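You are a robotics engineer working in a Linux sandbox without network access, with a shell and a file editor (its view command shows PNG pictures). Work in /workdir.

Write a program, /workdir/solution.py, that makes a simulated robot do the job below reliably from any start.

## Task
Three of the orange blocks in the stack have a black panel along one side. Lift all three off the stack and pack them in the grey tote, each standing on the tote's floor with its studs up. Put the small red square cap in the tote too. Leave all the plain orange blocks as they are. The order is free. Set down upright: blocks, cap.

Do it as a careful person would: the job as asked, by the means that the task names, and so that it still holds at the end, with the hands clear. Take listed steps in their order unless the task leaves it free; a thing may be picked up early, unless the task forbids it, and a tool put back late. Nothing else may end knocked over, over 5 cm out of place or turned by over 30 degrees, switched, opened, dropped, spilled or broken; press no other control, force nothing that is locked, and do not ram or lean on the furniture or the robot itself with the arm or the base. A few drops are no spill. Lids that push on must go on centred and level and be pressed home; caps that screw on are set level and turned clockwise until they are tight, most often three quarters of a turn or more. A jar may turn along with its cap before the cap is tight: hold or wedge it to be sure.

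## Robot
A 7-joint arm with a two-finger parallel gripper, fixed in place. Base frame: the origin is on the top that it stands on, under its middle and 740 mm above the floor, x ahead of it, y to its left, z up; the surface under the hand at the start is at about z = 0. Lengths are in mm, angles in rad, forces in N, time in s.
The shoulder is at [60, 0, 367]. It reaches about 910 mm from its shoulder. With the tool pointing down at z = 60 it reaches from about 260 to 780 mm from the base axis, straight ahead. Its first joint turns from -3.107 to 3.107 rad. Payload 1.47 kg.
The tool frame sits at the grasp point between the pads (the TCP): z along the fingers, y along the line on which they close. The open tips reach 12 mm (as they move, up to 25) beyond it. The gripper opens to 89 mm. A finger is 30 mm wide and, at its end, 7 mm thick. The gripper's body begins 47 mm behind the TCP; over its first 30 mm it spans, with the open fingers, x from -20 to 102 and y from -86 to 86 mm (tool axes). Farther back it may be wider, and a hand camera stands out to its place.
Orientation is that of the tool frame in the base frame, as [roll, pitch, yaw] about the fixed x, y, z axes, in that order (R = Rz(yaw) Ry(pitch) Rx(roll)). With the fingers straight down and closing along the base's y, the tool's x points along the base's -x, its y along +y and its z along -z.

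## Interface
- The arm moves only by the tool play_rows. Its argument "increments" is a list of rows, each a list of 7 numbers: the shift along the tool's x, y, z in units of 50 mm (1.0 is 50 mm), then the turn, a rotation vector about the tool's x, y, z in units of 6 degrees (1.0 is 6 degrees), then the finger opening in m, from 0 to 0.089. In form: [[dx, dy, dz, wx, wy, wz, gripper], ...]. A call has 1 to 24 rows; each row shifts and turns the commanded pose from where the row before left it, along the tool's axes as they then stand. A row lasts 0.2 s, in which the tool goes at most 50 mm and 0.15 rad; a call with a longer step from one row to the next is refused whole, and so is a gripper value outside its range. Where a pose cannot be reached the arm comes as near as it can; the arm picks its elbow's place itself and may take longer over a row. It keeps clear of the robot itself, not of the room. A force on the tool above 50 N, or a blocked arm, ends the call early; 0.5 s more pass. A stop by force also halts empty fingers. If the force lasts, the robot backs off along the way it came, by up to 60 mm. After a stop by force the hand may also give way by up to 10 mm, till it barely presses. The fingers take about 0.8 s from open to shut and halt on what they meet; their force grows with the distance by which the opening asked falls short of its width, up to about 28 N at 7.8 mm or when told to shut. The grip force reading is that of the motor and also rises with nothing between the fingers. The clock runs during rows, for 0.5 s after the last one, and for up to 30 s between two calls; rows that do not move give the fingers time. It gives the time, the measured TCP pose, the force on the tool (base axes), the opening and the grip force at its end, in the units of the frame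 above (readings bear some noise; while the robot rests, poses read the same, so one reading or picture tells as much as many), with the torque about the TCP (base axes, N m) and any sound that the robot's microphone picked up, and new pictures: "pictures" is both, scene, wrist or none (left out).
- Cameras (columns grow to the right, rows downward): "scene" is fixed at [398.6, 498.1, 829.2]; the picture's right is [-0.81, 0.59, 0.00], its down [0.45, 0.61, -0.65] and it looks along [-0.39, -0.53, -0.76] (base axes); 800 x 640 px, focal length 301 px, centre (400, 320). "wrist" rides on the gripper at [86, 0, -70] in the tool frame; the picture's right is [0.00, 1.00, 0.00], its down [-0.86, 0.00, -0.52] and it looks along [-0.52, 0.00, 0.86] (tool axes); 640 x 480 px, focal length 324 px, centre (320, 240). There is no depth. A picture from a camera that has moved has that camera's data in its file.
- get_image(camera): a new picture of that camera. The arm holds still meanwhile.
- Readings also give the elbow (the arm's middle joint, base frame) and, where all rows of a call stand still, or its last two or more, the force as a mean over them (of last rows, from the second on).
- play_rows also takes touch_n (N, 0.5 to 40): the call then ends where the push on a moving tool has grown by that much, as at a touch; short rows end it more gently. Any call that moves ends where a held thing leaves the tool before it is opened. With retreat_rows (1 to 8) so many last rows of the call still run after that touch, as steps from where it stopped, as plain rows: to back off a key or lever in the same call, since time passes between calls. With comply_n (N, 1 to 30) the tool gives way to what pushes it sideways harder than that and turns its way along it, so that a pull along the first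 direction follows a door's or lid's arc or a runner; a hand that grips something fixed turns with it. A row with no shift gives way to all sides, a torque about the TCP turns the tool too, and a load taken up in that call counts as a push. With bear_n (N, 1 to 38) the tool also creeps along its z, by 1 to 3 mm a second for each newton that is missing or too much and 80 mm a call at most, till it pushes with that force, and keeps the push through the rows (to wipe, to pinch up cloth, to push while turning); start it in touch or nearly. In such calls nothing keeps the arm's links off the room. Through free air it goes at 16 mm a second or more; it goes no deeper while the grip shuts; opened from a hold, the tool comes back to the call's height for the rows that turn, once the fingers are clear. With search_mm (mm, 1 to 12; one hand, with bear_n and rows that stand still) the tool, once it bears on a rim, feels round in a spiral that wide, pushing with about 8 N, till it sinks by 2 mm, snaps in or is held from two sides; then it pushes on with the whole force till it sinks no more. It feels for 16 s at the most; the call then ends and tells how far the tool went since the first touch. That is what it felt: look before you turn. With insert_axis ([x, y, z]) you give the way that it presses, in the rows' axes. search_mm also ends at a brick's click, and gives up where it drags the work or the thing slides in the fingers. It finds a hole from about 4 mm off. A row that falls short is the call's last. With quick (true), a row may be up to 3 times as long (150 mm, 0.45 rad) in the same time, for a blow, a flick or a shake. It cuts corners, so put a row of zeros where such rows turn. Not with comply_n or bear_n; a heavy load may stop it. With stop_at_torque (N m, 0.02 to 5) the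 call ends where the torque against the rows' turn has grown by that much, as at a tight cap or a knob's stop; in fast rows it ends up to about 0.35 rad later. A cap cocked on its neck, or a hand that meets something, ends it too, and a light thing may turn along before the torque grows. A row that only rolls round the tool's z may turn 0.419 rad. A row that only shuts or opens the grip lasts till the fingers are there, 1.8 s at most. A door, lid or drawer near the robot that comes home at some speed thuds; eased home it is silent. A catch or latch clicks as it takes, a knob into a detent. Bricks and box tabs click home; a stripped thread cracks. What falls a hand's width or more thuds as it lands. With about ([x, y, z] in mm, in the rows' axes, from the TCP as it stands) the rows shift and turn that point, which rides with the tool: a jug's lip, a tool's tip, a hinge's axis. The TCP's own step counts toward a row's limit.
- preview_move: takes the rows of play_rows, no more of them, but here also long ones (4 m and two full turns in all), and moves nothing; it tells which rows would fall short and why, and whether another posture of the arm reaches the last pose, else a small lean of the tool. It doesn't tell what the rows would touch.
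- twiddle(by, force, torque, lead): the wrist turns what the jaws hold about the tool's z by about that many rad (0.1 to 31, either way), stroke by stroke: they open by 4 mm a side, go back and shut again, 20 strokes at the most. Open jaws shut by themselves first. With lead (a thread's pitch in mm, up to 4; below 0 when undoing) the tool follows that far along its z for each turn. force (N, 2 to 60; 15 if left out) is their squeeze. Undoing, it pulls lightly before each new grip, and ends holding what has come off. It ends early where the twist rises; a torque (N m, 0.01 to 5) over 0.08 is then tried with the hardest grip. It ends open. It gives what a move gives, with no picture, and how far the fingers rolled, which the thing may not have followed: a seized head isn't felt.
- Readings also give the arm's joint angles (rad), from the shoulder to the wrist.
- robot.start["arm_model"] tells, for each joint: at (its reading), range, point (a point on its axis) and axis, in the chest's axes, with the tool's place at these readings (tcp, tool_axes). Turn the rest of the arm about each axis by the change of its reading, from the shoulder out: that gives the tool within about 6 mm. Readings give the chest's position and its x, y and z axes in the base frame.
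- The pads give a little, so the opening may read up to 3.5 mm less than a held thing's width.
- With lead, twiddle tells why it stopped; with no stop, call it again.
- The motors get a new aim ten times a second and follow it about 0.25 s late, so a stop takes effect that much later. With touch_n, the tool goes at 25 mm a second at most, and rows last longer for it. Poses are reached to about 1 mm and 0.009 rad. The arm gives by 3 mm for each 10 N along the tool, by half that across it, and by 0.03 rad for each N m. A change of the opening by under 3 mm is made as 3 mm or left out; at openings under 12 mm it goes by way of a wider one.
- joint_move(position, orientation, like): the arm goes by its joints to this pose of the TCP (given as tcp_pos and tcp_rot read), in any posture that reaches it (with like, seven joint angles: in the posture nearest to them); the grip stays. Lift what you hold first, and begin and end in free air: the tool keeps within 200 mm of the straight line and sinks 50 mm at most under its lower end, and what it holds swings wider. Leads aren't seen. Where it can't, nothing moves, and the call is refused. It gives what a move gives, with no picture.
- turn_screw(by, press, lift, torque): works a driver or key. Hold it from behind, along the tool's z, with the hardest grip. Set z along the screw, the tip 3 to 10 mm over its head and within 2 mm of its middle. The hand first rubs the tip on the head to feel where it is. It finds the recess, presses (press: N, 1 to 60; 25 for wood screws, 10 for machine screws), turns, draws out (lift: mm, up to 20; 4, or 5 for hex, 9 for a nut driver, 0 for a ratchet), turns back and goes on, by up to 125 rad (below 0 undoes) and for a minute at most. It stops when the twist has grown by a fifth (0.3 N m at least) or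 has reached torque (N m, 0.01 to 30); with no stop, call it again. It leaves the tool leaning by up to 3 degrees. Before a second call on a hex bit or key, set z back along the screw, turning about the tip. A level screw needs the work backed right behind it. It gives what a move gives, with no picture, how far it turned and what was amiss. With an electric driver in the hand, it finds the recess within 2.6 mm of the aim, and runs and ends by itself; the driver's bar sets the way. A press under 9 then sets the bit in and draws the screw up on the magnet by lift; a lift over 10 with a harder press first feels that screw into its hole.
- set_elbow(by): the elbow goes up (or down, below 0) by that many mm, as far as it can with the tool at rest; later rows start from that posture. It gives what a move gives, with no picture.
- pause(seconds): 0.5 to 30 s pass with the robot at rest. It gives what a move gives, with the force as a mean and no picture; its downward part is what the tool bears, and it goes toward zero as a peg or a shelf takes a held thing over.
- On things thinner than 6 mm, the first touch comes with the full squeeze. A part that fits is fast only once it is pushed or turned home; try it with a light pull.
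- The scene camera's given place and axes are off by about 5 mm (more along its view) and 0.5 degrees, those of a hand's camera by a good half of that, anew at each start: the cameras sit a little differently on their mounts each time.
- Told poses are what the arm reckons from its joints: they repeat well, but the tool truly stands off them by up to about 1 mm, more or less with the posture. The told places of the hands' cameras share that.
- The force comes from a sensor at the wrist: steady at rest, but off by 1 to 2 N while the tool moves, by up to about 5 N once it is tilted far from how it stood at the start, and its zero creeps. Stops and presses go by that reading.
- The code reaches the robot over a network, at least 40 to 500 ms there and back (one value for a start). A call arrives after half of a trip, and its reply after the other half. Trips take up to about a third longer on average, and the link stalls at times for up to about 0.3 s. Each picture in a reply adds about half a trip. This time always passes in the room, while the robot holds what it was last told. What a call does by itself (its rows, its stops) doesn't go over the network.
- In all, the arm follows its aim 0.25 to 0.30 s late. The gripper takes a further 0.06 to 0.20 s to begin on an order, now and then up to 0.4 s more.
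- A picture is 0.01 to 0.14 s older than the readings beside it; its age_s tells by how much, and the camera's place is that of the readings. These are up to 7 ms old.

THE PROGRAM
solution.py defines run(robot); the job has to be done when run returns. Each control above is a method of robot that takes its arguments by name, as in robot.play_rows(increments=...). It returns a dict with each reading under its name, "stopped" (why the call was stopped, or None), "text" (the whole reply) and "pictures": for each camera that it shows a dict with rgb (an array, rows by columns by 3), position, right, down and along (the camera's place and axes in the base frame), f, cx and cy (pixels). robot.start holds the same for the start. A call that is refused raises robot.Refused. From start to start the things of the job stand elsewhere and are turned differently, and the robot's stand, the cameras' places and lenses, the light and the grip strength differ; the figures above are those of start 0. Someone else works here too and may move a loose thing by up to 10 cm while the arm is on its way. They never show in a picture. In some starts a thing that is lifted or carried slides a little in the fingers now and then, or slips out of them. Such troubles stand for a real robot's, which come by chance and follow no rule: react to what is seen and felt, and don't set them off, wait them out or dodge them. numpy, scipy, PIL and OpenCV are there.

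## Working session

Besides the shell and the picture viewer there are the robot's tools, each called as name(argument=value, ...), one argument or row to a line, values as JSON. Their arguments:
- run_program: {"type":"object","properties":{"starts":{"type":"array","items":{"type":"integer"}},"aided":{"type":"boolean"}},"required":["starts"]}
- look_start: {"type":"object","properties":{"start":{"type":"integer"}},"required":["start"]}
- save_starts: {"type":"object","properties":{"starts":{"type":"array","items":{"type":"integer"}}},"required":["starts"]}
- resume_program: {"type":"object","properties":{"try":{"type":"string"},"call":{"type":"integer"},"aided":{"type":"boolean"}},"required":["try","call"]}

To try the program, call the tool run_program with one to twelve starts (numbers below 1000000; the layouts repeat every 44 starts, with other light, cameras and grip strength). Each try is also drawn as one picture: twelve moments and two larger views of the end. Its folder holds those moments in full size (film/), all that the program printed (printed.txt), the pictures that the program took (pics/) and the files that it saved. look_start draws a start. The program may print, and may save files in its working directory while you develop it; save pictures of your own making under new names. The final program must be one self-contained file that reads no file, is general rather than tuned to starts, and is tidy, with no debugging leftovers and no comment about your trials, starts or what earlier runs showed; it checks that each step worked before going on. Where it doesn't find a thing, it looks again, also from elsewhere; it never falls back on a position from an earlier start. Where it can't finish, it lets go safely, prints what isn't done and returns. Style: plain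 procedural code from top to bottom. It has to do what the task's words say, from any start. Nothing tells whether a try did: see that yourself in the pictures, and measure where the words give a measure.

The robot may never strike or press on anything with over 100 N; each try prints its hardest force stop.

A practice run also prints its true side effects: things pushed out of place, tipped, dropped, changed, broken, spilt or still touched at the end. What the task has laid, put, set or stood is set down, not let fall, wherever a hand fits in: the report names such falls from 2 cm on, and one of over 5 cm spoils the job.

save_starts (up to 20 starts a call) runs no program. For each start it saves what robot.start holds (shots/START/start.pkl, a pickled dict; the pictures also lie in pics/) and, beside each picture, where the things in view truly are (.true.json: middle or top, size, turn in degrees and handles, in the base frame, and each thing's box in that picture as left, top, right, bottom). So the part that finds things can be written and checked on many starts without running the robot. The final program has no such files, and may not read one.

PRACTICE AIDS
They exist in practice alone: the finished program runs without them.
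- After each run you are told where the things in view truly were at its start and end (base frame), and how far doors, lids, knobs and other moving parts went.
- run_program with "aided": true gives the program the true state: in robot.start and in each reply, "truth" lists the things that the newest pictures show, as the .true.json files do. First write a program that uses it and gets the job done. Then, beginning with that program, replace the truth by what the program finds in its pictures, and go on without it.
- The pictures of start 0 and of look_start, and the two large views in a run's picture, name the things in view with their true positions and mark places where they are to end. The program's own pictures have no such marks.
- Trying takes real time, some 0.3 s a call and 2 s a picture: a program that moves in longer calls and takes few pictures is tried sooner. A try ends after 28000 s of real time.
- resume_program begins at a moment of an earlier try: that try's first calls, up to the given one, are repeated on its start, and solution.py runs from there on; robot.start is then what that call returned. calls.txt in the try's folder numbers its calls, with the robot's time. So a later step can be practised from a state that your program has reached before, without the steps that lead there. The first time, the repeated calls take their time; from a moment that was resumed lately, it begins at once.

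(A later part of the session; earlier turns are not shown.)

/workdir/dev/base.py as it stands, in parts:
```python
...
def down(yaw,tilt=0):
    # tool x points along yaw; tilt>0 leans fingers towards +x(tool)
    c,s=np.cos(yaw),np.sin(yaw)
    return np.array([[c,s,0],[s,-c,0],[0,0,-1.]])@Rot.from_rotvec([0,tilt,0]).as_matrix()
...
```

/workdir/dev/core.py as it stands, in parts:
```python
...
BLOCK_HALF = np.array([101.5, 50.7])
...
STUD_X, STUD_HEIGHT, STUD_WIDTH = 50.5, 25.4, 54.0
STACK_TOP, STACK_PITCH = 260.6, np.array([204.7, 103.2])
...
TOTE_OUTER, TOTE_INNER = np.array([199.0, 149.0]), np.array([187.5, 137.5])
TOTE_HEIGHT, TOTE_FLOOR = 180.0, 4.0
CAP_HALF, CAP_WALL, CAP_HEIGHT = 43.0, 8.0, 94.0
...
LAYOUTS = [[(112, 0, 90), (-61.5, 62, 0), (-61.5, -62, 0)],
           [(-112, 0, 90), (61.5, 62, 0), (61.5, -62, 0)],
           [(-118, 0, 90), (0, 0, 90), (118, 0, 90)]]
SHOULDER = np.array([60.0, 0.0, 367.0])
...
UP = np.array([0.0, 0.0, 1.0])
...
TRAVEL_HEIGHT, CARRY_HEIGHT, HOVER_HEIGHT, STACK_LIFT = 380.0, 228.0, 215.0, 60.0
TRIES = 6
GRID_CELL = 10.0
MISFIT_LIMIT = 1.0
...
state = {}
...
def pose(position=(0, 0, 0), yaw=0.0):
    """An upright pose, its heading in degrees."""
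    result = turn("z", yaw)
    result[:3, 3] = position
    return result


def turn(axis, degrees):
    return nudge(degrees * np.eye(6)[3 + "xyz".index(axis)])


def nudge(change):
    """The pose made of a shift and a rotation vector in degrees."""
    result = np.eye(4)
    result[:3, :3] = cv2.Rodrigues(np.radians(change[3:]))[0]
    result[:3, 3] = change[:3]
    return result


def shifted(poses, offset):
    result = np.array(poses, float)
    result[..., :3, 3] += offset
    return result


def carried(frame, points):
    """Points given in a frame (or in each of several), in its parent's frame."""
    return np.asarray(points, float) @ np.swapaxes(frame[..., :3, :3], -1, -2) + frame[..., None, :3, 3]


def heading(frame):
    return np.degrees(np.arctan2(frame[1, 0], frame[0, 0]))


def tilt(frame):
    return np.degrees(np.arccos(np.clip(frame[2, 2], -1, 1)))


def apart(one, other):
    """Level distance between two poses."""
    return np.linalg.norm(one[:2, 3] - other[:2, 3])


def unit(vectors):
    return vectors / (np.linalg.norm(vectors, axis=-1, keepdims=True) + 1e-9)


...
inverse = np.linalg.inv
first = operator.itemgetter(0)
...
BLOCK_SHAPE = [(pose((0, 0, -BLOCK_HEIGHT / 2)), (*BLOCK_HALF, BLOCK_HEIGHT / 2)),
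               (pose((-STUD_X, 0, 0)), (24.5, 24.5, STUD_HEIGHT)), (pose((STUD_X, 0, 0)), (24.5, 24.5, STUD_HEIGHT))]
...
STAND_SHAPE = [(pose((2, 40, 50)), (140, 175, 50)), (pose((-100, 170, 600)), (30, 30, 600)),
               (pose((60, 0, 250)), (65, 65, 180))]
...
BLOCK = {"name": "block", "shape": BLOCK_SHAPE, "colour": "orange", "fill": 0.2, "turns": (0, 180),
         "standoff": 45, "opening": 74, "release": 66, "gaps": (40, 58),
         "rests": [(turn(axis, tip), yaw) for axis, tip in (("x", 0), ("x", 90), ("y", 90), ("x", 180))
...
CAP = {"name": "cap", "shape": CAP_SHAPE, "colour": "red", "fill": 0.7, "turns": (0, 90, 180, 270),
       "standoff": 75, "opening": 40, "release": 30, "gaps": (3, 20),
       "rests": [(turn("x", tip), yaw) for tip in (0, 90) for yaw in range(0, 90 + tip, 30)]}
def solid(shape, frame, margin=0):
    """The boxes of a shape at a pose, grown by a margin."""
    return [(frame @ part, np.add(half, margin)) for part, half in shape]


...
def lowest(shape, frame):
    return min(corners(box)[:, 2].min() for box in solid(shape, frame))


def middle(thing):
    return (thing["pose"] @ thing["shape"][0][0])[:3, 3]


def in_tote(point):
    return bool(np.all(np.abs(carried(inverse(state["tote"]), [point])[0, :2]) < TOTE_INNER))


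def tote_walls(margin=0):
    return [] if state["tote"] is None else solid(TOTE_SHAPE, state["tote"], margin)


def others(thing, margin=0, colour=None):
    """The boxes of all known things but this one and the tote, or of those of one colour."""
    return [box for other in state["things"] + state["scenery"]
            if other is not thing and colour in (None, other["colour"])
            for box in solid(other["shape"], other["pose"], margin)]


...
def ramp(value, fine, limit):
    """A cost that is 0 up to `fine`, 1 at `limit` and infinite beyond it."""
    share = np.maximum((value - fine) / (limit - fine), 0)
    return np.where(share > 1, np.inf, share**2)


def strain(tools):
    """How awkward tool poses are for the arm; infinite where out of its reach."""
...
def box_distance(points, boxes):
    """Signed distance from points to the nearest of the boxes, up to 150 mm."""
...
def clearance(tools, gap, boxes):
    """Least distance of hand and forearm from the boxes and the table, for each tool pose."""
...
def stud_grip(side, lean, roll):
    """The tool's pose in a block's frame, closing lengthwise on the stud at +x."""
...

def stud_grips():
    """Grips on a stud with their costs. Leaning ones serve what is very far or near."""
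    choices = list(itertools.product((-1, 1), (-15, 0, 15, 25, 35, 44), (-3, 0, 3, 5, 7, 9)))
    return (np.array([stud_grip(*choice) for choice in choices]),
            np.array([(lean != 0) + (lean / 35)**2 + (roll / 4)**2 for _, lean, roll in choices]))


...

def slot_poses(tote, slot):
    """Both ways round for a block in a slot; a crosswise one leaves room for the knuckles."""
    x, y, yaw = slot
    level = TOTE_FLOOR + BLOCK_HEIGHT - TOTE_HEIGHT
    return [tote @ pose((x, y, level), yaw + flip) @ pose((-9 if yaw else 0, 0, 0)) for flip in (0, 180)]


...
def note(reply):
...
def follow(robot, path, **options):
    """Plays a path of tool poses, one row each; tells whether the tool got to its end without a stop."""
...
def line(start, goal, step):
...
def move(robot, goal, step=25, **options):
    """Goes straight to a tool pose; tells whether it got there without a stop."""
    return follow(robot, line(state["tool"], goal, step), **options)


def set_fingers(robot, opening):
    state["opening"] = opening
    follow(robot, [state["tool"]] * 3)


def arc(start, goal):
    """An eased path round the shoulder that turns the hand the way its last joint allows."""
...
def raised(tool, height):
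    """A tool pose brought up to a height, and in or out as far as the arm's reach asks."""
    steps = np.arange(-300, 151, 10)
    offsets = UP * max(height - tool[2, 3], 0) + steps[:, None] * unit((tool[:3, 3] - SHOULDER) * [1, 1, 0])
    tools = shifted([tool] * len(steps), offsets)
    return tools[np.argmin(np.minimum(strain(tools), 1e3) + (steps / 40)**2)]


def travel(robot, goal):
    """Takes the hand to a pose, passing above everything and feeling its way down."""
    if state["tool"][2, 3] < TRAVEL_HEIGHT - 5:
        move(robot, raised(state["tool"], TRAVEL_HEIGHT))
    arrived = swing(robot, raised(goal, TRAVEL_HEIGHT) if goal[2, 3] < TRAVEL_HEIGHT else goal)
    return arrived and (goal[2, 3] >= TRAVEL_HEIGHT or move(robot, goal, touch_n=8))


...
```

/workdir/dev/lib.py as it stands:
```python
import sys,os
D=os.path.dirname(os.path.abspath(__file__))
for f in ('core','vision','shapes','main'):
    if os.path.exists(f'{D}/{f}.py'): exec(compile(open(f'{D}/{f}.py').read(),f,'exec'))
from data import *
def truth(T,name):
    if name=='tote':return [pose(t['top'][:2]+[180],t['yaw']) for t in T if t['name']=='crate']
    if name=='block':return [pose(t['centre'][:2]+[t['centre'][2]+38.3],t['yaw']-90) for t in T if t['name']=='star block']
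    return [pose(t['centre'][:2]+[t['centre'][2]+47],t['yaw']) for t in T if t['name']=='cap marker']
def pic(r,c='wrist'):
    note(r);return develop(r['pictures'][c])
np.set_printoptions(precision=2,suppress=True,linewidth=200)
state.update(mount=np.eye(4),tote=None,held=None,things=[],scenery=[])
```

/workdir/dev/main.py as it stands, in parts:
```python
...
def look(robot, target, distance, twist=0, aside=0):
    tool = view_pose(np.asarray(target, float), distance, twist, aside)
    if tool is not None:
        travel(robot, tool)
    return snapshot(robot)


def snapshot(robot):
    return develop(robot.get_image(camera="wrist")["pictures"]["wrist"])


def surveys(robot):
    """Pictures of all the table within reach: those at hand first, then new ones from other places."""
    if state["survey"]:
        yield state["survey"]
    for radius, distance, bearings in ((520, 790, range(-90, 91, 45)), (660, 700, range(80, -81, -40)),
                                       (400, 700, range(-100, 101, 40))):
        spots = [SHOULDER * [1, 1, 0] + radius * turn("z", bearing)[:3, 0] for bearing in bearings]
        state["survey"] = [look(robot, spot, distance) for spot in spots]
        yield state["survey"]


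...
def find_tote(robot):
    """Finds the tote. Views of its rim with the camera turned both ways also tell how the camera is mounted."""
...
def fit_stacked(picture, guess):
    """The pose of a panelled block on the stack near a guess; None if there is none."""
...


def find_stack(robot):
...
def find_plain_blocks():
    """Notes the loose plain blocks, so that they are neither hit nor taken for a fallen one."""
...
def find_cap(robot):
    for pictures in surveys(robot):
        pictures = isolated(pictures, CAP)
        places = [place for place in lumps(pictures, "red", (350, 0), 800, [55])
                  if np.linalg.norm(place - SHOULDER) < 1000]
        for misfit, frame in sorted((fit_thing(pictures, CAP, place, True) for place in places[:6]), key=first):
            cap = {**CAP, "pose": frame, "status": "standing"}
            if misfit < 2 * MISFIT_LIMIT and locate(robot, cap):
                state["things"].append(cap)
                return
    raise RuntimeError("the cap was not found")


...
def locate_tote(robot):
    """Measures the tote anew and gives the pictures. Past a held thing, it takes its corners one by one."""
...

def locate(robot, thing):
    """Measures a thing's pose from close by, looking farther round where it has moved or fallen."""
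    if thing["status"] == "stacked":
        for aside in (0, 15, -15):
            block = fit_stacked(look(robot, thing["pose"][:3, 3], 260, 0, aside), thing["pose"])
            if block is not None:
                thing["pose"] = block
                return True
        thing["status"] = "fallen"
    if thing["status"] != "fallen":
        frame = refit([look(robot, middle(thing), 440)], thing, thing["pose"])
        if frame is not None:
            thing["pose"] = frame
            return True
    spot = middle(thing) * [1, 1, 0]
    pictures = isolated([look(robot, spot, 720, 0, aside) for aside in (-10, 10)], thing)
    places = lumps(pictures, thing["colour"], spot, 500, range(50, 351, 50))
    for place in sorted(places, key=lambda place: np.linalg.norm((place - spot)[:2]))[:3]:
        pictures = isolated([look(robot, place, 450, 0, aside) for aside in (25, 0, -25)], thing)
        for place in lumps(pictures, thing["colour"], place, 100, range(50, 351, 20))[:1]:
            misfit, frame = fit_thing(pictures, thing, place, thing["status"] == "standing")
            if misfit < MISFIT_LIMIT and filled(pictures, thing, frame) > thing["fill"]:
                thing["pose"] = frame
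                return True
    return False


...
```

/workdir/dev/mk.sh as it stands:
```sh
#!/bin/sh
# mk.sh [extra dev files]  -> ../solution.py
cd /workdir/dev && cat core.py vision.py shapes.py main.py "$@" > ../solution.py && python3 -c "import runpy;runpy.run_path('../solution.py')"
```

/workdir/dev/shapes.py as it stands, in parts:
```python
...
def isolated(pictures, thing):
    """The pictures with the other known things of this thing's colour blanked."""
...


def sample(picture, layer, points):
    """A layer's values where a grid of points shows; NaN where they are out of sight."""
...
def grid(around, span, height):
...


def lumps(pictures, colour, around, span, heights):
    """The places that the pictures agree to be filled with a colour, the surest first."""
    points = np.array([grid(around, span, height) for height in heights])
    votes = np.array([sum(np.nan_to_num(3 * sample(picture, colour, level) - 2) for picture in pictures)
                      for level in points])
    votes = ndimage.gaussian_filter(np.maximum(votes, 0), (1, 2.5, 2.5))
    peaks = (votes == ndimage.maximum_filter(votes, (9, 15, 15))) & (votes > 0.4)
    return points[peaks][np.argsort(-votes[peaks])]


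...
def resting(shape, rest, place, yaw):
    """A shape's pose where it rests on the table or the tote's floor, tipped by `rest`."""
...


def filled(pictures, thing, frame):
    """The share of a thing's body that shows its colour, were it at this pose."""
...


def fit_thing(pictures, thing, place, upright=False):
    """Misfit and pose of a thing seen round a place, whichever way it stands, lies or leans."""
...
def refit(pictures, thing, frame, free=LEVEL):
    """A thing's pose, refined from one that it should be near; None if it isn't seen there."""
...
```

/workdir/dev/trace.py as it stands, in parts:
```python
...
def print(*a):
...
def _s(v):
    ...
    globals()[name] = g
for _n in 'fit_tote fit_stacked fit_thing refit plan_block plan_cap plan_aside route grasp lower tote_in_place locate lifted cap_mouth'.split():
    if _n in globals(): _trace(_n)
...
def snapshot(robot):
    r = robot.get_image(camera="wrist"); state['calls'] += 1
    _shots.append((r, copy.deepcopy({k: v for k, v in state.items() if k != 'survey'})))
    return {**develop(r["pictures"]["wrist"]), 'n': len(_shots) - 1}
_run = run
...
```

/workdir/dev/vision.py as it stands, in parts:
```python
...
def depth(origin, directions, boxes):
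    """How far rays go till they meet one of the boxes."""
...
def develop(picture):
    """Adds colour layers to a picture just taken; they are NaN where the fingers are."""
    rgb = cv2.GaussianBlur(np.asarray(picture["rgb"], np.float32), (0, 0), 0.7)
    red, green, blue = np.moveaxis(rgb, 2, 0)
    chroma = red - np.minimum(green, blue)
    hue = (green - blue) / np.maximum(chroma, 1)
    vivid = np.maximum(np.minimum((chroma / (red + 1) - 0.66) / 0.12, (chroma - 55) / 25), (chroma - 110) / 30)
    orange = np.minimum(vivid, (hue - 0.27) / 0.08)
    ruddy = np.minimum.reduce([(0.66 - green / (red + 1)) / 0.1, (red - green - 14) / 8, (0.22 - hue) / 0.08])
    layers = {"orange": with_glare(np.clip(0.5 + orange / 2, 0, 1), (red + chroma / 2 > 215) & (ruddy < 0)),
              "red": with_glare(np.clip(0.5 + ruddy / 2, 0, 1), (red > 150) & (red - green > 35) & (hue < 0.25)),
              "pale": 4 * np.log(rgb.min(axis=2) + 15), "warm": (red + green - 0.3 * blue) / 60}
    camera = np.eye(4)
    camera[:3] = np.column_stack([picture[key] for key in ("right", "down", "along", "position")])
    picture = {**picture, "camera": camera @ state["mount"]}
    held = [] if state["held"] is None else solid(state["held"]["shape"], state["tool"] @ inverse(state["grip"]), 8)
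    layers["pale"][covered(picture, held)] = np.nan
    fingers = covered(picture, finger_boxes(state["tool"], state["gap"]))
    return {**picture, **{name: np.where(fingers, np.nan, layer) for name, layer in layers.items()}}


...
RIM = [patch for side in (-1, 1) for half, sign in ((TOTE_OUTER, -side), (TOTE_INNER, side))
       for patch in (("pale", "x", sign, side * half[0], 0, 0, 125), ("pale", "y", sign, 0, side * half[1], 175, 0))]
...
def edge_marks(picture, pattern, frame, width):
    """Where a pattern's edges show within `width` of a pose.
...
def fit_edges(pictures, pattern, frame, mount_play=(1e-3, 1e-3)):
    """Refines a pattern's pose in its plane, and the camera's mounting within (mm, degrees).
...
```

View /tmp/m.png

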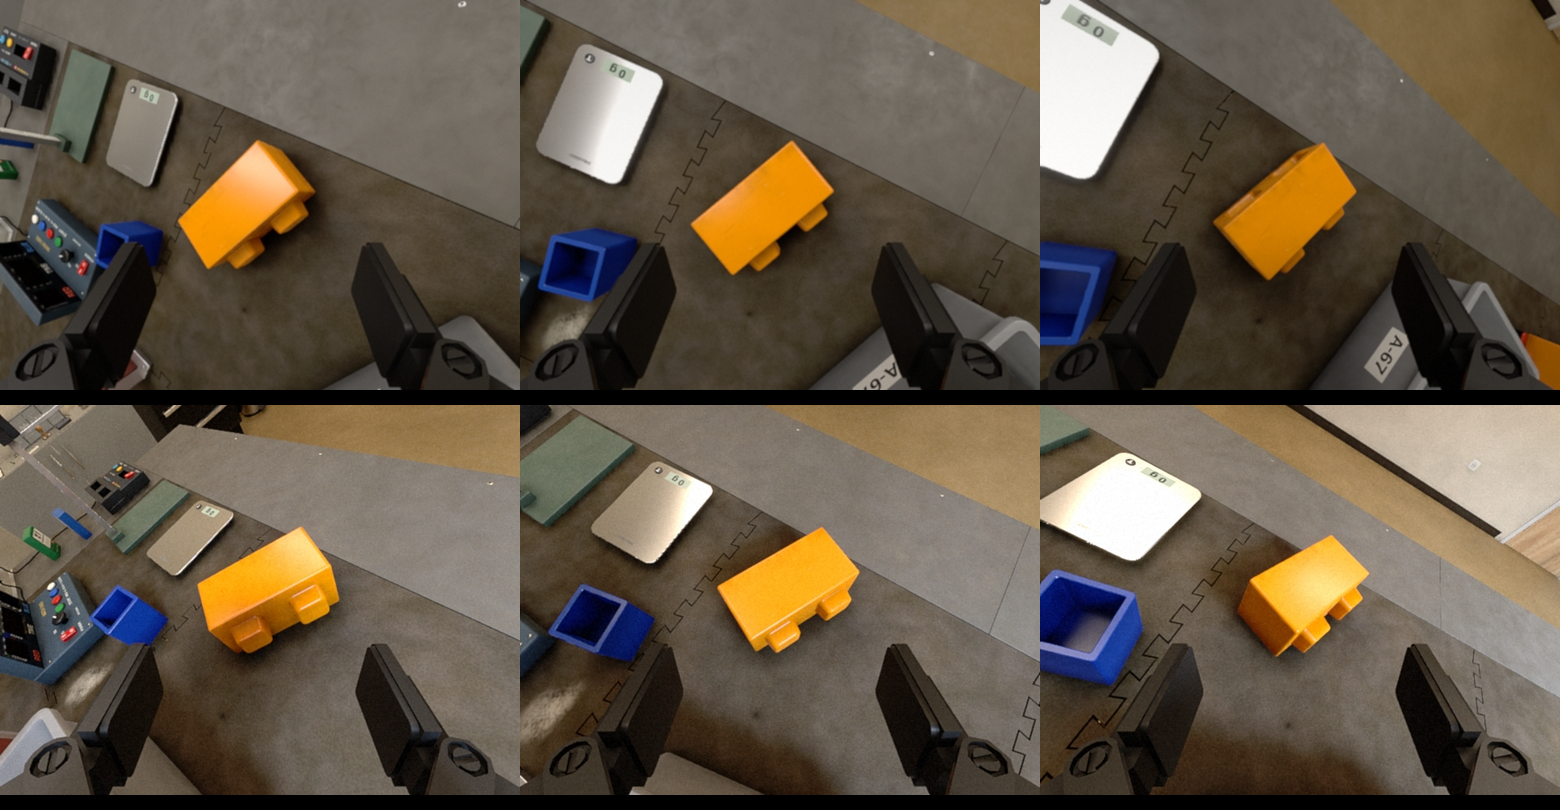

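```bash
cd /workdir/dev && cp main.py main_v2.py && cp core.py core_v2.py && python3 - <<'E'
s=open('core.py').read()
s=s.replace('''         "standoff": 45, "opening": 74, "release": 66, "gaps": (40, 58),''','''         "standoff": 14, "opening": 74, "release": 66, "gaps": (40, 58), "sag": 0.3, "room": 115,''')
s=s.replace('''       "standoff": 75, "opening": 40, "release": 30, "gaps": (3, 20),''','''       "standoff": 52, "opening": 40, "release": 30, "gaps": (3, 20), "sag": 0, "room": 70,''')
a=s.index('def stud_grips():'); b=s.index('def slot_poses')
s=s[:a]+'''def stud_grips(leans=(-15, 0, 15, 25, 35, 44), rolls=(-3, 0, 3, 5, 7, 9)):
    """Grips on a stud with their costs. Leaning ones serve what is very far or near."""
    choices = list(itertools.product((-1, 1), leans, rolls))
    return (np.array([stud_grip(*choice) for choice in choices]),
            np.array([(lean != 0) + (lean / 35)**2 + (roll / 4)**2 for _, lean, roll in choices]))


def wall_grips(leans=(-15, 0, 15, 25, 35, 45)):
    """Grips on the wall at the cap's +x side with their costs."""
    choices = list(itertools.product((-1, 1), leans))
    return (np.array([pose((CAP_HALF - CAP_WALL / 2, 0, 0.3 * abs(lean) - 16), 90 * side)
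                      @ pose((-0.2 * lean, 0, 0)) @ turn("x", 180) @ turn("y", lean) for side, lean in choices]),
            np.array([(lean / 25)**2 for _, lean in choices]))


def grip_costs(thing, frame, grips, gap, lift):
    """What it costs to hold a thing at this pose by each grip, to come and go, and to be `lift` above."""
    tools, boxes = frame @ grips, tote_walls() + others(thing)
    room = np.min([clearance(shifted(tools, offset), gap, boxes)
                   for offset in (0, thing["standoff"] * frame[:3, 2], UP * lift / 2)], axis=0)
    return strain(tools) + strain(shifted(tools, UP * lift)) + 2 * ramp(room, 18, 5)


'''+s[b:]
s=s.replace('''def middle(thing):''','''def skin(shape, frame):
    """Points spread over a shape's body."""
    body, half = solid(shape, frame)[0]
    return carried(body, np.array(list(itertools.product((-1, -0.5, 0, 0.5, 1), (-1, 0, 1), (-1, 0, 1)))) * half)


def middle(thing):''')
open('core.py','w').write(s)

s=open('main.py').read()
a=s.index('def locate(robot, thing):')
s=s[:a]+'''def has_panel(pictures, block):
    """Whether a block at this pose has a side on which the pictures show no orange."""
    patches = [(x, y, z) for x in range(-60, 61, 20) for y, z in ((40, 1), (52, -25), (52, -75))]
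    shares = []
    for side in (block, block @ turn("z", 180)):
        points, values = carried(side, [patches]), []
        for picture in pictures:
            origin = picture["camera"][:3, 3]
            in_sight = depth(origin, points[0] - origin, solid(BLOCK_SHAPE, block)) > 1
            values += list(sample(picture, "orange", points)[0, in_sight])
        shares.append(np.nansum(values) / max(np.isfinite(values).sum(), 1))
    return min(shares) < 0.7


def examine(robot, thing, place):
    """Looks at a place from three sides; gives the thing's pose if it is what lies there."""
    pictures = isolated([look(robot, place, 450, 0, aside) for aside in (25, 0, -25)], thing)
    for place in lumps(pictures, thing["colour"], place, 100, range(50, 351, 20))[:1]:
        misfit, frame = fit_thing(pictures, thing, place, thing["status"] == "standing")
        if misfit < MISFIT_LIMIT and filled(pictures, thing, frame) > thing["fill"]:
            return frame if thing["name"] == "cap" or has_panel(pictures, frame) else None
    return None


def search(robot, thing):
    """Looks for a thing all round where it last was, and then on all the table."""
    spot = middle(thing) * [1, 1, 0]
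    nearby = [look(robot, spot, 720, 0, aside) for aside in (-10, 10)]
    for pictures, span in zip(itertools.chain([nearby], surveys(robot, fresh=True)), (400, 900)):
        places = lumps(isolated(pictures, thing), thing["colour"], spot, span, range(50, 351, 50))
        for place in sorted(places, key=lambda place: np.linalg.norm((place - spot)[:2]))[:2]:
            frame = examine(robot, thing, place)
            if frame is not None:
                return frame
    return None


def locate(robot, thing):
    """Measures a thing's pose from close by, looking farther round where it has moved or fallen."""
    frame = None
    if thing["status"] == "stacked":
        for aside in (0, 15, -15):
            frame = fit_stacked(look(robot, thing["pose"][:3, 3], 260, 0, aside), thing["pose"])
            if frame is not None:
                break
        else:
            thing["status"] = "fallen"
    elif thing["status"] != "fallen":
        frame = refit([look(robot, middle(thing), 440)], thing, thing["pose"])
    if frame is None:
        frame = search(robot, thing)
    if frame is not None:
        thing["pose"] = frame
    return frame is not None


# ---------------------------------------------------------------- planning

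def grip_table(thing, grips):
    """The ways round that a thing's pose can be read, and what each grip costs for each."""
    if thing is state["held"]:
        return [thing["pose"]], np.where(np.all(grips == state["grip"], axis=(1, 2)), 0, np.inf)[None]
    frames = [thing["pose"] @ turn("z", angle) for angle in thing["turns"]]
    return frames, np.array([grip_costs(thing, frame, grips, thing["opening"], 36)
                             + np.minimum(strain(shifted(frame @ grips, UP * STACK_LIFT)), 4) for frame in frames])


def put_table(thing, goals, grips, lift):
    """What it costs to set a thing down at each of the goals by each grip."""
    return np.array([grip_costs(thing, goal, grips, thing["release"], lift) for goal in goals])


def best_plan(frames, picks, grips, goals, puts):
    """The cheapest way from a pick to a put: (cost, the thing's pose, grip, goal)."""
    costs = picks.min(axis=0) + puts.min(axis=0)
    best = np.argmin(costs)
    return costs[best], frames[np.argmin(picks[:, best])], grips[best], goals[np.argmin(puts[:, best])]


def plan_block(block):
    """Chooses a grip and a free slot for a block that leave good slots for those still on the stack."""
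    grips, base = stud_grips()
    packed = [other["slot"] for other in state["things"] if other["status"] == "packed" and "slot" in other]
    later = [grip_table(other, grips) for other in state["things"]
             if other["status"] == "stacked" and other is not block]
    frames, picks = grip_table(block, grips)
    choices = [(np.inf, None, None)]
    for layout in LAYOUTS:
        if not set(packed) <= set(layout):
            continue
        goals = {slot: slot_poses(state["tote"], slot) for slot in layout if slot not in packed}
        puts = {slot: base + put_table(block, goals[slot], grips, 215) for slot in goals}
        for slot, *rest in itertools.permutations(goals):
            cost, *plan = best_plan(frames, picks, grips, goals[slot], puts[slot])
            cost += sum(min(best_plan(*table, grips, goals[other], puts[other])[0], 50)
                        for table, other in zip(later, rest))
            if box_distance(skin(BLOCK_SHAPE, plan[2]), others(block)).min() > 0:
                choices.append((cost + (layout is LAYOUTS[-1]), plan, slot))
    _, plan, block["slot"] = min(choices, key=first)
    return plan


def plan_cap(cap):
    """Chooses a grip for the cap and a stud to stand it on."""
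    grips, base = wall_grips()
    goals = [block["pose"] @ pose((x, 0, CAP_HEIGHT), angle) for block in state["things"]
             if block["status"] == "packed" for x in (-STUD_X, STUD_X) for angle in cap["turns"]]
    if not goals:
        raise RuntimeError("there is no block in the tote to stand the cap on")
    cost, *plan = best_plan(*grip_table(cap, grips), grips, goals, base + put_table(cap, goals, grips, 110))
    return plan if np.isfinite(cost) else None


def free_spots(thing):
    """Places where the table is bare, with their costs: the nearer, roomier and handier, the lower."""
    points = grid(SHOULDER, 900, 0)
    colours = np.ma.masked_invalid([[sample(picture, layer, points) for layer in ("pale", "bright")]
                                    for picture in state["survey"]])
    radius = np.linalg.norm((points - SHOULDER)[..., :2], axis=-1)
    usual = np.ma.median(colours[:, :, (radius > 300) & (radius < 700)], axis=(0, 2))
    bare = np.abs(colours - usual[:, None, None]).max(axis=1).min(axis=0).filled(np.inf) < 1.6
    room = np.minimum(GRID_CELL * ndimage.distance_transform_edt(ndimage.median_filter(bare, 5)),
                      box_distance(points + 40 * UP, others(thing) + [(state["tote"], (*TOTE_OUTER, TOTE_HEIGHT))]))
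    way = np.linalg.norm((points - middle(thing))[..., :2], axis=-1)
    costs = (way / 200 + 3 * ramp(room, 150, thing["room"]) + 4 * ramp(radius, 600, 720) + 4 * ramp(radius, 380, 280))
    best = np.isfinite(costs) & (costs == ndimage.minimum_filter(costs, 3))
    best[::12, ::12] |= np.isfinite(costs[::12, ::12])
    return sorted(zip(costs[best], points[best]), key=first)[:8]


def plan_aside(thing):
    """Chooses a grip and a free spot on the table where a thing can be stood upright and taken anew.

    A tipped block swings part of the way up in the fingers by itself, so the hand turns it by less.
    """
    if thing["name"] == "cap":
        grips, base = wall_grips((-55, -45, -30, -15, 0, 15, 25, 35, 45, 55))
    elif tilt(thing["pose"]) > 30:
        grips, base = stud_grips(range(-90, 91, 15), (0,))[0], 0
    else:
        grips, base = stud_grips()
    frames, picks = grip_table(thing, grips)
    choices = [(np.inf, None)]
    for (spot_cost, spot), (frame, costs) in itertools.product(free_spots(thing), zip(frames, picks + base)):
        handy = np.argsort(costs)[:8]
        tip = nudge(np.append(np.zeros(3), thing["sag"] * tilt(frame) * unit(np.cross(frame[2, :3], UP))))
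        goals = [resting(thing["shape"], tip, spot, yaw) for yaw in range(0, 360, 20)]
        turning = [[Rotation.from_matrix(goal[:3, :3] @ frame[:3, :3].T).magnitude() / 2] for goal in goals]
        puts = put_table(thing, goals, grips[handy], 100) + turning
        cost, *plan = best_plan([frame], costs[None, handy], grips[handy], goals, puts)
        choices.append((cost + spot_cost, plan))
    return min(choices, key=first)[1]


def plan_move(thing):
    """The thing's pose, a grip and a goal: in the tote if one move gets it there, else on the table."""
    planner = plan_cap if thing["name"] == "cap" else plan_block
    return (planner(thing) if tilt(thing["pose"]) < 10 else None) or plan_aside(thing)


def route(thing, grip, start, goal):
    """The best path from a tool pose to above a held thing's goal: out from its neighbours, up and over."""
    end = shifted(goal @ grip, UP * ((HOVER_HEIGHT if in_tote(goal[:3, 3]) else 80) - lowest(thing["shape"], goal)))
    load, boxes = skin(thing["shape"], inverse(grip)), tote_walls() + others(thing)
    exits = [np.zeros(3)] + [far * turn("z", heading(start @ inverse(grip)) + angle)[:3, 0]
                             for far in (70, 140, 210) for angle in range(0, 360, 30)]
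    choices = []
    for height, leave in itertools.product((CARRY_HEIGHT, STACK_TOP + 70), exits):
        via = raised(shifted(start, leave), height + start[2, 3] - carried(start, load)[:, 2].min())
        above = raised(end, height - 15 + end[2, 3] - carried(end, load)[:, 2].min())
        path = np.array(line(start, via, 25) + arc(via, above) + line(above, end, 25))
        way = np.cumsum(np.linalg.norm(np.diff(path[:, :3, 3], axis=0, prepend=start[None, :3, 3]), axis=1))
        if choices and way[-1] / 100 > min(choices, key=first)[0]:
            continue
        room = np.minimum(box_distance(carried(path, load) - 15 * UP, boxes).min(axis=1),
                          clearance(path, thing["gaps"][1], boxes))
        lack = np.maximum(np.minimum(way / 10 - 10, 20) - room, 0)
        choices.append((way[-1] / 100 + lack.max() + lack.mean() + min(strain(path).max(), 30), list(path)))
    return min(choices, key=first)[1]


# ---------------------------------------------------------------- handling

def holds(thing):
    """Whether the thing is still in the fingers; if not, notes where it fell from."""
    if state["held"] is thing and state["gap"] < thing["gaps"][0]:
        state["held"] = None
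        frame = state["tool"] @ inverse(state["grip"])
        if thing["status"] != "stacked" or apart(frame, thing["pose"]) > 30:
            thing.update(status="fallen", pose=frame)
    return state["held"] is thing


def lifted(tool, height):
    """The tool pose straight above by `height`, or by as much of it as the arm reaches."""
    tools = shifted([tool] * 21, np.linspace(0, max(height, 0), 21)[:, None] * UP)
    return tools[np.argmin(np.append(np.isfinite(strain(tools))[1:], False))]


def let_go(robot, thing):
    """Opens the fingers a little and draws them off a thing."""
    state["held"] = None
    set_fingers(robot, thing["release"])
    move(robot, shifted(state["tool"], thing["standoff"] * thing["pose"][:3, 2]), 15)
    move(robot, lifted(state["tool"], max(TOTE_HEIGHT + 70 - state["tool"][2, 3], 30)))


def grasp(robot, thing, grip):
    """Closes the fingers on a thing, unless it has moved or something is in their way."""
    state["opening"] = thing["opening"]
    near = pose((0, 0, thing["standoff"])) @ grip
    if not travel(robot, lifted(thing["pose"] @ near, 30 + tilt(thing["pose"]) / 3)):
        return False
    if thing["status"] == "standing":
        frame = refit([snapshot(robot)], thing, thing["pose"])
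        if frame is None or apart(frame, thing["pose"]) > 10:
            return False
        thing["pose"] = frame
    near, tool = thing["pose"] @ near, thing["pose"] @ grip
    follow(robot, line(state["tool"], near, 10) + line(near, tool, 10), touch_n=4)
    if np.linalg.norm(state["tool"][:3, 3] - tool[:3, 3]) < 8:
        set_fingers(robot, 0)
        if thing["gaps"][0] < state["gap"] < thing["gaps"][1]:
            state.update(held=thing, grip=grip)
            return True
    let_go(robot, thing)
    return False


def tote_in_place(picture):
    """Whether what a picture shows of the tote's rim, if anything, is where it should be."""
    if len(edge_marks(picture, RIM, state["tote"], 4)) < 20:
        return True
    tote, share, _ = fit_edges([picture], RIM, state["tote"])
    return share > 0.5 and apart(tote, state["tote"]) < 8


def lower(robot, thing, goal, sunk):
    """Feels a held thing down to a pose, trying a little to each side where it is caught on the way.

    It may have slid down in the fingers by up to `sunk`.
    """
    tool = goal @ state["grip"]
    for offset in ((0, 0), (6, 0), (-6, 0), (0, 6), (0, -6)):
        target = shifted(tool, goal[:3, :2] @ offset)
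        if any(offset):
            move(robot, shifted(state["tool"], UP * 12), 6)
            move(robot, shifted(target, UP * (state["tool"][2, 3] - tool[2, 3])), 6)
        touched = not move(robot, shifted(target, -UP * (10 + tilt(goal))), 20, touch_n=4)
        if not holds(thing):
            return False
        if touched and state["tool"][2, 3] - tool[2, 3] < sunk + 12:
            return True
    move(robot, lifted(state["tool"], TRAVEL_HEIGHT - state["tool"][2, 3]))
    return False


def set_down(robot, thing, goal):
    """Lowers a thing that is held above its goal, and lets go once it stands there."""
    packing, sunk = in_tote(goal[:3, 3]), 50
    if packing:
        picture, frame = snapshot(robot), state["tool"] @ inverse(state["grip"])
        if not tote_in_place(picture):
            return False
        seen = refit([picture], thing, frame, [2]) if thing["name"] == "cap" else None
        sunk = 15 if seen is None else frame[2, 3] - seen[2, 3]
    if not lower(robot, thing, goal, sunk):
        return False
    frame = state["tool"] @ inverse(state["grip"])
    thing["status"] = "packed" if packing else "standing" if tilt(thing["pose"]) < 10 else "fallen"
    thing["pose"] = pose((*frame[:2, 3], goal[2, 3]), heading(frame))
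    let_go(robot, thing)
    return True


def transfer(robot, thing):
    """Takes a thing to its place in the tote, or first to a free spot; tells whether it was set down."""
    plan = plan_move(thing)
    if plan is None:
        return False
    thing["pose"], grip, goal = plan
    clear = lifted(thing["pose"] @ grip, max(CARRY_HEIGHT - lowest(thing["shape"], thing["pose"]), STACK_LIFT))
    path = route(thing, grip, clear, goal)
    if not grasp(robot, thing, grip):
        return False
    move(robot, clear, 12)
    for _ in range(3):
        if holds(thing) and follow(robot, path) and holds(thing) and set_down(robot, thing, goal):
            return True
        if not holds(thing):
            return False
        locate_tote(robot)
        plan = plan_move(thing)
        if plan is None:
            break
        goal = plan[2]
        path = route(thing, grip, state["tool"], goal)
    if holds(thing):
        raise RuntimeError(f"there is no way to set the {thing['name']} down in its place")
    return False


def check_packed(robot):
    """Looks into the tote; what doesn't stand where it was set down has to be packed again."""
    pictures = locate_tote(robot)
    for thing in state["things"]:
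        if thing["status"] == "packed":
            frame = refit(pictures, thing, thing["pose"])
            if frame is None or apart(frame, thing["pose"]) > 8:
                frame = examine(robot, thing, middle(thing))
            if frame is None or apart(frame, thing["pose"]) > 8 or tilt(frame) > 10:
                thing["status"] = "fallen"


def next_thing():
    """Loose blocks first, then the stack from its front, the farthest first, and the cap last."""
    def rank(thing):
        if thing["status"] != "stacked":
            return 2 if thing["name"] == "cap" else 0, -middle(thing)[2]
        ahead = sum((inverse(thing["pose"]) @ other["pose"])[1, 3] > BLOCK_HALF[1]
                    for other in state["things"] if other["status"] == "stacked")
        return 1, ahead, -np.linalg.norm(middle(thing) - SHOULDER)

    return min((thing for thing in state["things"] if thing["status"] != "packed" and thing.get("tries", 0) < TRIES),
               key=rank, default=None)


def withdraw(robot):
    """Sets down what is still held on whatever is under it, and takes the hand up."""
    if state["held"] is not None:
        move(robot, shifted(state["tool"], UP * (60 - state["tool"][2, 3])), 20, touch_n=4)
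        let_go(robot, state["held"])
    move(robot, raised(state["tool"], TRAVEL_HEIGHT))


def run(robot):
    note(robot.start)
    state.update(opening=89, mount=np.eye(4), held=None, tote=None, survey=[], things=[],
                 scenery=[{"shape": STAND_SHAPE, "colour": "grey", "pose": pose()}])
    try:
        find_tote(robot)
        find_stack(robot)
        find_plain_blocks()
        find_cap(robot)
        while (thing := next_thing()) is not None:
            thing["tries"] = thing.get("tries", 0) + 1
            placed = locate(robot, thing) and transfer(robot, thing)
            set_fingers(robot, 89)
            if placed:
                check_packed(robot)
    except (RuntimeError, robot.Refused) as reason:
        print("Stopped:", reason)
    withdraw(robot)
    packed = [thing["name"] for thing in state["things"] if thing["status"] == "packed"]
    if packed.count("block") < 3:
        print(f"Not done: {3 - packed.count('block')} of the panelled blocks not standing in the tote.")
    if "cap" not in packed:
        print("Not done: the cap is not standing in the tote.")
    if len(packed) == 4:
        print("Done: the three panelled blocks and the cap stand in the tote.")
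'''
s=s.replace('''def surveys(robot):
    """Pictures of all the table within reach: those at hand first, then new ones from other places."""
    if state["survey"]:''','''def surveys(robot, fresh=False):
    """Pictures of all the table within reach: those at hand first, then new ones from other places."""
    if state["survey"] and not fresh:''')
s=s.replace('''                return
    raise RuntimeError("the cap was not found")''','''                return
    print("The cap was not found.")''')
open('main.py','w').write(s)
s=open('vision.py').read()
s=s.replace('''              "pale": 4 * np.log(rgb.min(axis=2) + 15), "warm": (red + green - 0.3 * blue) / 60}''','''              "pale": 4 * np.log(rgb.min(axis=2) + 15), "bright": 4 * np.log(rgb.max(axis=2) + 15),
              "warm": (red + green - 0.3 * blue) / 60}''')
open('vision.py','w').write(s)
E
cat data.py; grep -n "sys\|import" t6.py; cat t6.py; cd ../runs/018_start6; python3 - <<'E'
import pickle,numpy as np
S=pickle.load(open('shots.pkl','rb'))
st=S[12][1]
b=st['things'][0]['pose']
for s in st['scenery']: print(s['colour'],(np.linalg.inv(b)@s['pose'])[:3,3].round(), len(s['shape']))
E
```

```text
import pickle,glob,numpy as np
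from PIL import Image
def logs(pat='runs/00[78]_*'):
    for d in sorted(glob.glob('/workdir/'+pat)):
        yield int(d.split('start')[1]),pickle.load(open(d+'/log.pkl','rb'))
def sheet(ims,cols,w,out='/tmp/a.png'):
    ims=[Image.fromarray(i) for i in ims]
    h=int(w*ims[0].height/ims[0].width);W=Image.new('RGB',(cols*w,h*((len(ims)+cols-1)//cols)))
    for i,im in enumerate(ims):W.paste(im.resize((w,h),Image.LANCZOS),((i%cols)*w,(i//cols)*h))
    W.save(out)
1:from lib import *
2:import json,time
from lib import *
import json,time
for s,L in list(logs('runs/009*'))+list(logs('runs/011*')):
    T0=json.load(open(f'../shots/{s}/pics/000_scene.true.json'))['things'];tote=truth(T0,'tote')[0];B=truth(T0,'block');cap=truth(T0,'cap')[0]
    state.update(mount=np.eye(4),tote=tote,things=[],scenery=[])
    sw=[pic(r) for t,r,g in L if t=='sweep'];ca=[pic(r) for t,r,g in L if t in('calib','stack')]
    t0=time.time()
    M=matches(sw,PANEL_TOP,pose((350,0,STACK_TOP)),900,np.arange(0,360,4),5,2)
    b=M[0][1];sec=[x[0] for x in M if min(apart(x[1],q) for q in B)>80][0]
    b=matches(ca[:1],PANEL_TOP,b,30,np.arange(-6,7,1),2)[0][1]
    b,q,_=fit_edges(ca[:1],TOP_EDGES,b)
    pn,pl=read_stack(ca[:1]+sw,b)
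    print(s,f'{M[0][0]:.2f} {sec:.2f} q{q:.2f}',[round(min(apart(p,x) for x in B)) for p in pn],len(pl),[tuple(int(v) for v in ((inverse(B[1])@p)[:2,3]/STACK_PITCH).round()) for p in pl if (inverse(B[1])@p)[1,3]>-50 or not -50<(inverse(B[1])@p)[0,3]<300],f'{time.time()-t0:.1f}s')
    state['scenery']=stack_scenery(pn,pl);state['things']=[{**BLOCK,'pose':p} for p in pn]
    for kind in (CAP,BLOCK):
        t0=time.time();P=isolated(sw,kind);o=''
        for pl_ in lumps(P,kind['colour'],(350,0),900,[55])[:5]:
            c,f=fit_thing(P,kind,pl_);o+=f' | {(inverse(B[1])@f)[:2,3].round()} z{f[2,3]:.0f} t{tilt(f):.0f} c{c:.2f}'+(f' CAP{apart(f,cap):.0f}' if apart(f,cap)<40 else '')
        print('   ',kind['name'],o,f'{time.time()-t0:.1f}s')
grey [ 319.  692. -261.] 3
orange [   0. -310.    0.] 2
orange [   0. -206.    0.] 2
orange [   0. -103.    0.] 2
orange [ 205. -206.    0.] 2
orange [ 205. -103.    0.] 2
orange [205.   0.   0.] 2
orange [  -0.    0. -102.] 2
orange [  -0.  103. -102.] 2
orange [ 205.  103. -102.] 2
red [ 319.  692. -261.] 9
orange [-585.   27. -159.] 3
orange [ 252.  936. -210.] 3
```

```bash
cd /workdir/dev && python3 - <<'E'
s=open('main.py').read()
s=s.replace('''        places = [place for place in lumps(pictures, "red", (350, 0), 800, [55])
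                  if np.linalg.norm(place - SHOULDER) < 1000]
''','''        places = lumps(pictures, "red", (350, 0), 800, [55])
''')
open('main.py','w').write(s)
s=open('shapes.py').read()
s=s.replace('''"""The places that the pictures agree to be filled with a colour, the surest first."""''','''"""The places near the robot that the pictures agree to be filled with a colour, the surest first."""''')
s=s.replace('''    return points[peaks]''','''    peaks &= np.linalg.norm((points - SHOULDER)[..., :2], axis=-1) < 1000
    return points[peaks]''')
open('shapes.py','w').write(s)
s=open('trace.py').read()
s=s.replace("'fit_tote fit_stacked fit_thing refit plan_block plan_cap plan_aside route grasp lower tote_in_place locate lifted cap_mouth'","'fit_tote fit_stacked fit_thing refit plan_move grasp lower tote_in_place locate has_panel cap_mouth'")
s=s.replace("""    return {**develop(r["pictures"]["wrist"]), 'n': len(_shots) - 1}""","""    state['truth'] = r.get('truth') or []
    return {**develop(r["pictures"]["wrist"]), 'n': len(_shots) - 1}
_examine = examine
def examine(robot, thing, place):
    f = _examine(robot, thing, place)
    T = [t for t in state['truth'] if t['name'] == ('cap marker' if thing['name'] == 'cap' else 'star block')]
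    c = None if f is None else carried(f, [(0, 0, -47 if thing['name'] == 'cap' else -38.2)])[0]
    t = min(T, key=lambda t: np.linalg.norm(t['centre'] - (place if c is None else c)), default=None)
    print('   EXAM', thing['name'], _s(place), 'got', _s(c), f is not None and round(tilt(f)), 'true', t and (t['centre'], t['tilt']))
    return f""")
open('trace.py','w').write(s)
E
cat > inject.py <<'E'

# ---- dev: injected drops
import os
DROP_P, DROP_CAP, DROP_MAX = 0.6, 0.8, 4
_rng = np.random.default_rng(int.from_bytes(os.urandom(4), 'little'))
_g2 = grasp
def grasp(robot, thing, grip):
    ok = _g2(robot, thing, grip)
    state['drop_in'] = None
    if ok and not thing.get('dropped') and state.get('drops', 0) < DROP_MAX:
        thing['dropped'] = True
        if _rng.random() < (DROP_CAP if thing['name'] == 'cap' else DROP_P):
            state['drop_in'] = _rng.uniform(20, apart(thing['pose'], state['tote']) + (350 if thing['name'] == 'cap' else 200))
    return ok
_f2 = follow
def follow(robot, path, **k):
    if state['held'] is None or state.get('drop_in') is None: return _f2(robot, path, **k)
    P = np.array([state['tool']] + list(path))[:, :3, 3]
    way = np.cumsum(np.linalg.norm(np.diff(P, axis=0), axis=1))
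    if way[-1] < state['drop_in']:
        state['drop_in'] -= way[-1]; return _f2(robot, path, **k)
    i = int(np.searchsorted(way, state['drop_in'])); state['drop_in'] = None; state['drops'] = state.get('drops', 0) + 1
    if i > 3 and not _f2(robot, path[:i - 3], **k): return False
    state['opening'] = state['gap'] + 4
    _f2(robot, (path[max(i - 3, 0):i + 2] + [path[min(i + 1, len(path) - 1)]] * 3), **k)
    state['opening'] = 0
    _f2(robot, [state['tool']] * 4)
    print('   DROP', state['held']['name'], _s(state['tool'] @ inverse(state['grip'])), state['gap'])
    return False
E
./mk.sh trace.py inject.py
cat > show.sh <<'E'
#!/bin/sh
# brief log of a run folder pattern
for d in /workdir/runs/$1; do echo "== $(basename $d)"; grep -E "DROP|EXAM|SHORT|left the tool|-> None|-> False|END|Stopped|Not done|not found|cap_mouth" $d/log.txt | sed -e 's/\[pic[^]]*\]//' -e 's/ gap.*//' -e 's/\.[0-9]\b//g' | cut -c1-${2:-150}; done
E
chmod +x show.sh
```

```text
(no output)
```

run_program(
  starts=[2],
  aided=true,
)

```text
start 2: the program ran to its end; ended at 464 s after 226 calls; force stops 0; side effects: star blockb2 was dropped, not set down; star block was let fall 14 cm into its place; picture: runs/019_start2/film.png
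truly, at the start (base frame, mm): star block middle [707.0, -333.0, 222.0], turned 87.0 degrees; crate top [347.0, 181.0, 4.0], turned -92.0 degrees; star block middle [502.0, -323.0, 222.0], turned 87.0 degrees; star block middle [498.0, -426.0, 222.0], turned 87.0 degrees; cap marker middle [284.0, -138.0, 47.0], turned -122.0 degrees; grey tote middle [347.0, 181.0, 90.0], turned -92.0 degrees
truly, at the end (base frame, mm): star block middle [334.0, 60.0, 68.0], turned -92.0 degrees; star block middle [357.0, 182.0, 68.0], turned 88.0 degrees; star block middle [343.0, 299.0, 68.0], turned 88.0 degrees; cap marker middle [391.0, 296.0, 153.0], turned -2.0 degrees; grey tote middle [347.0, 181.0, 90.0], turned -92.0 degrees
```

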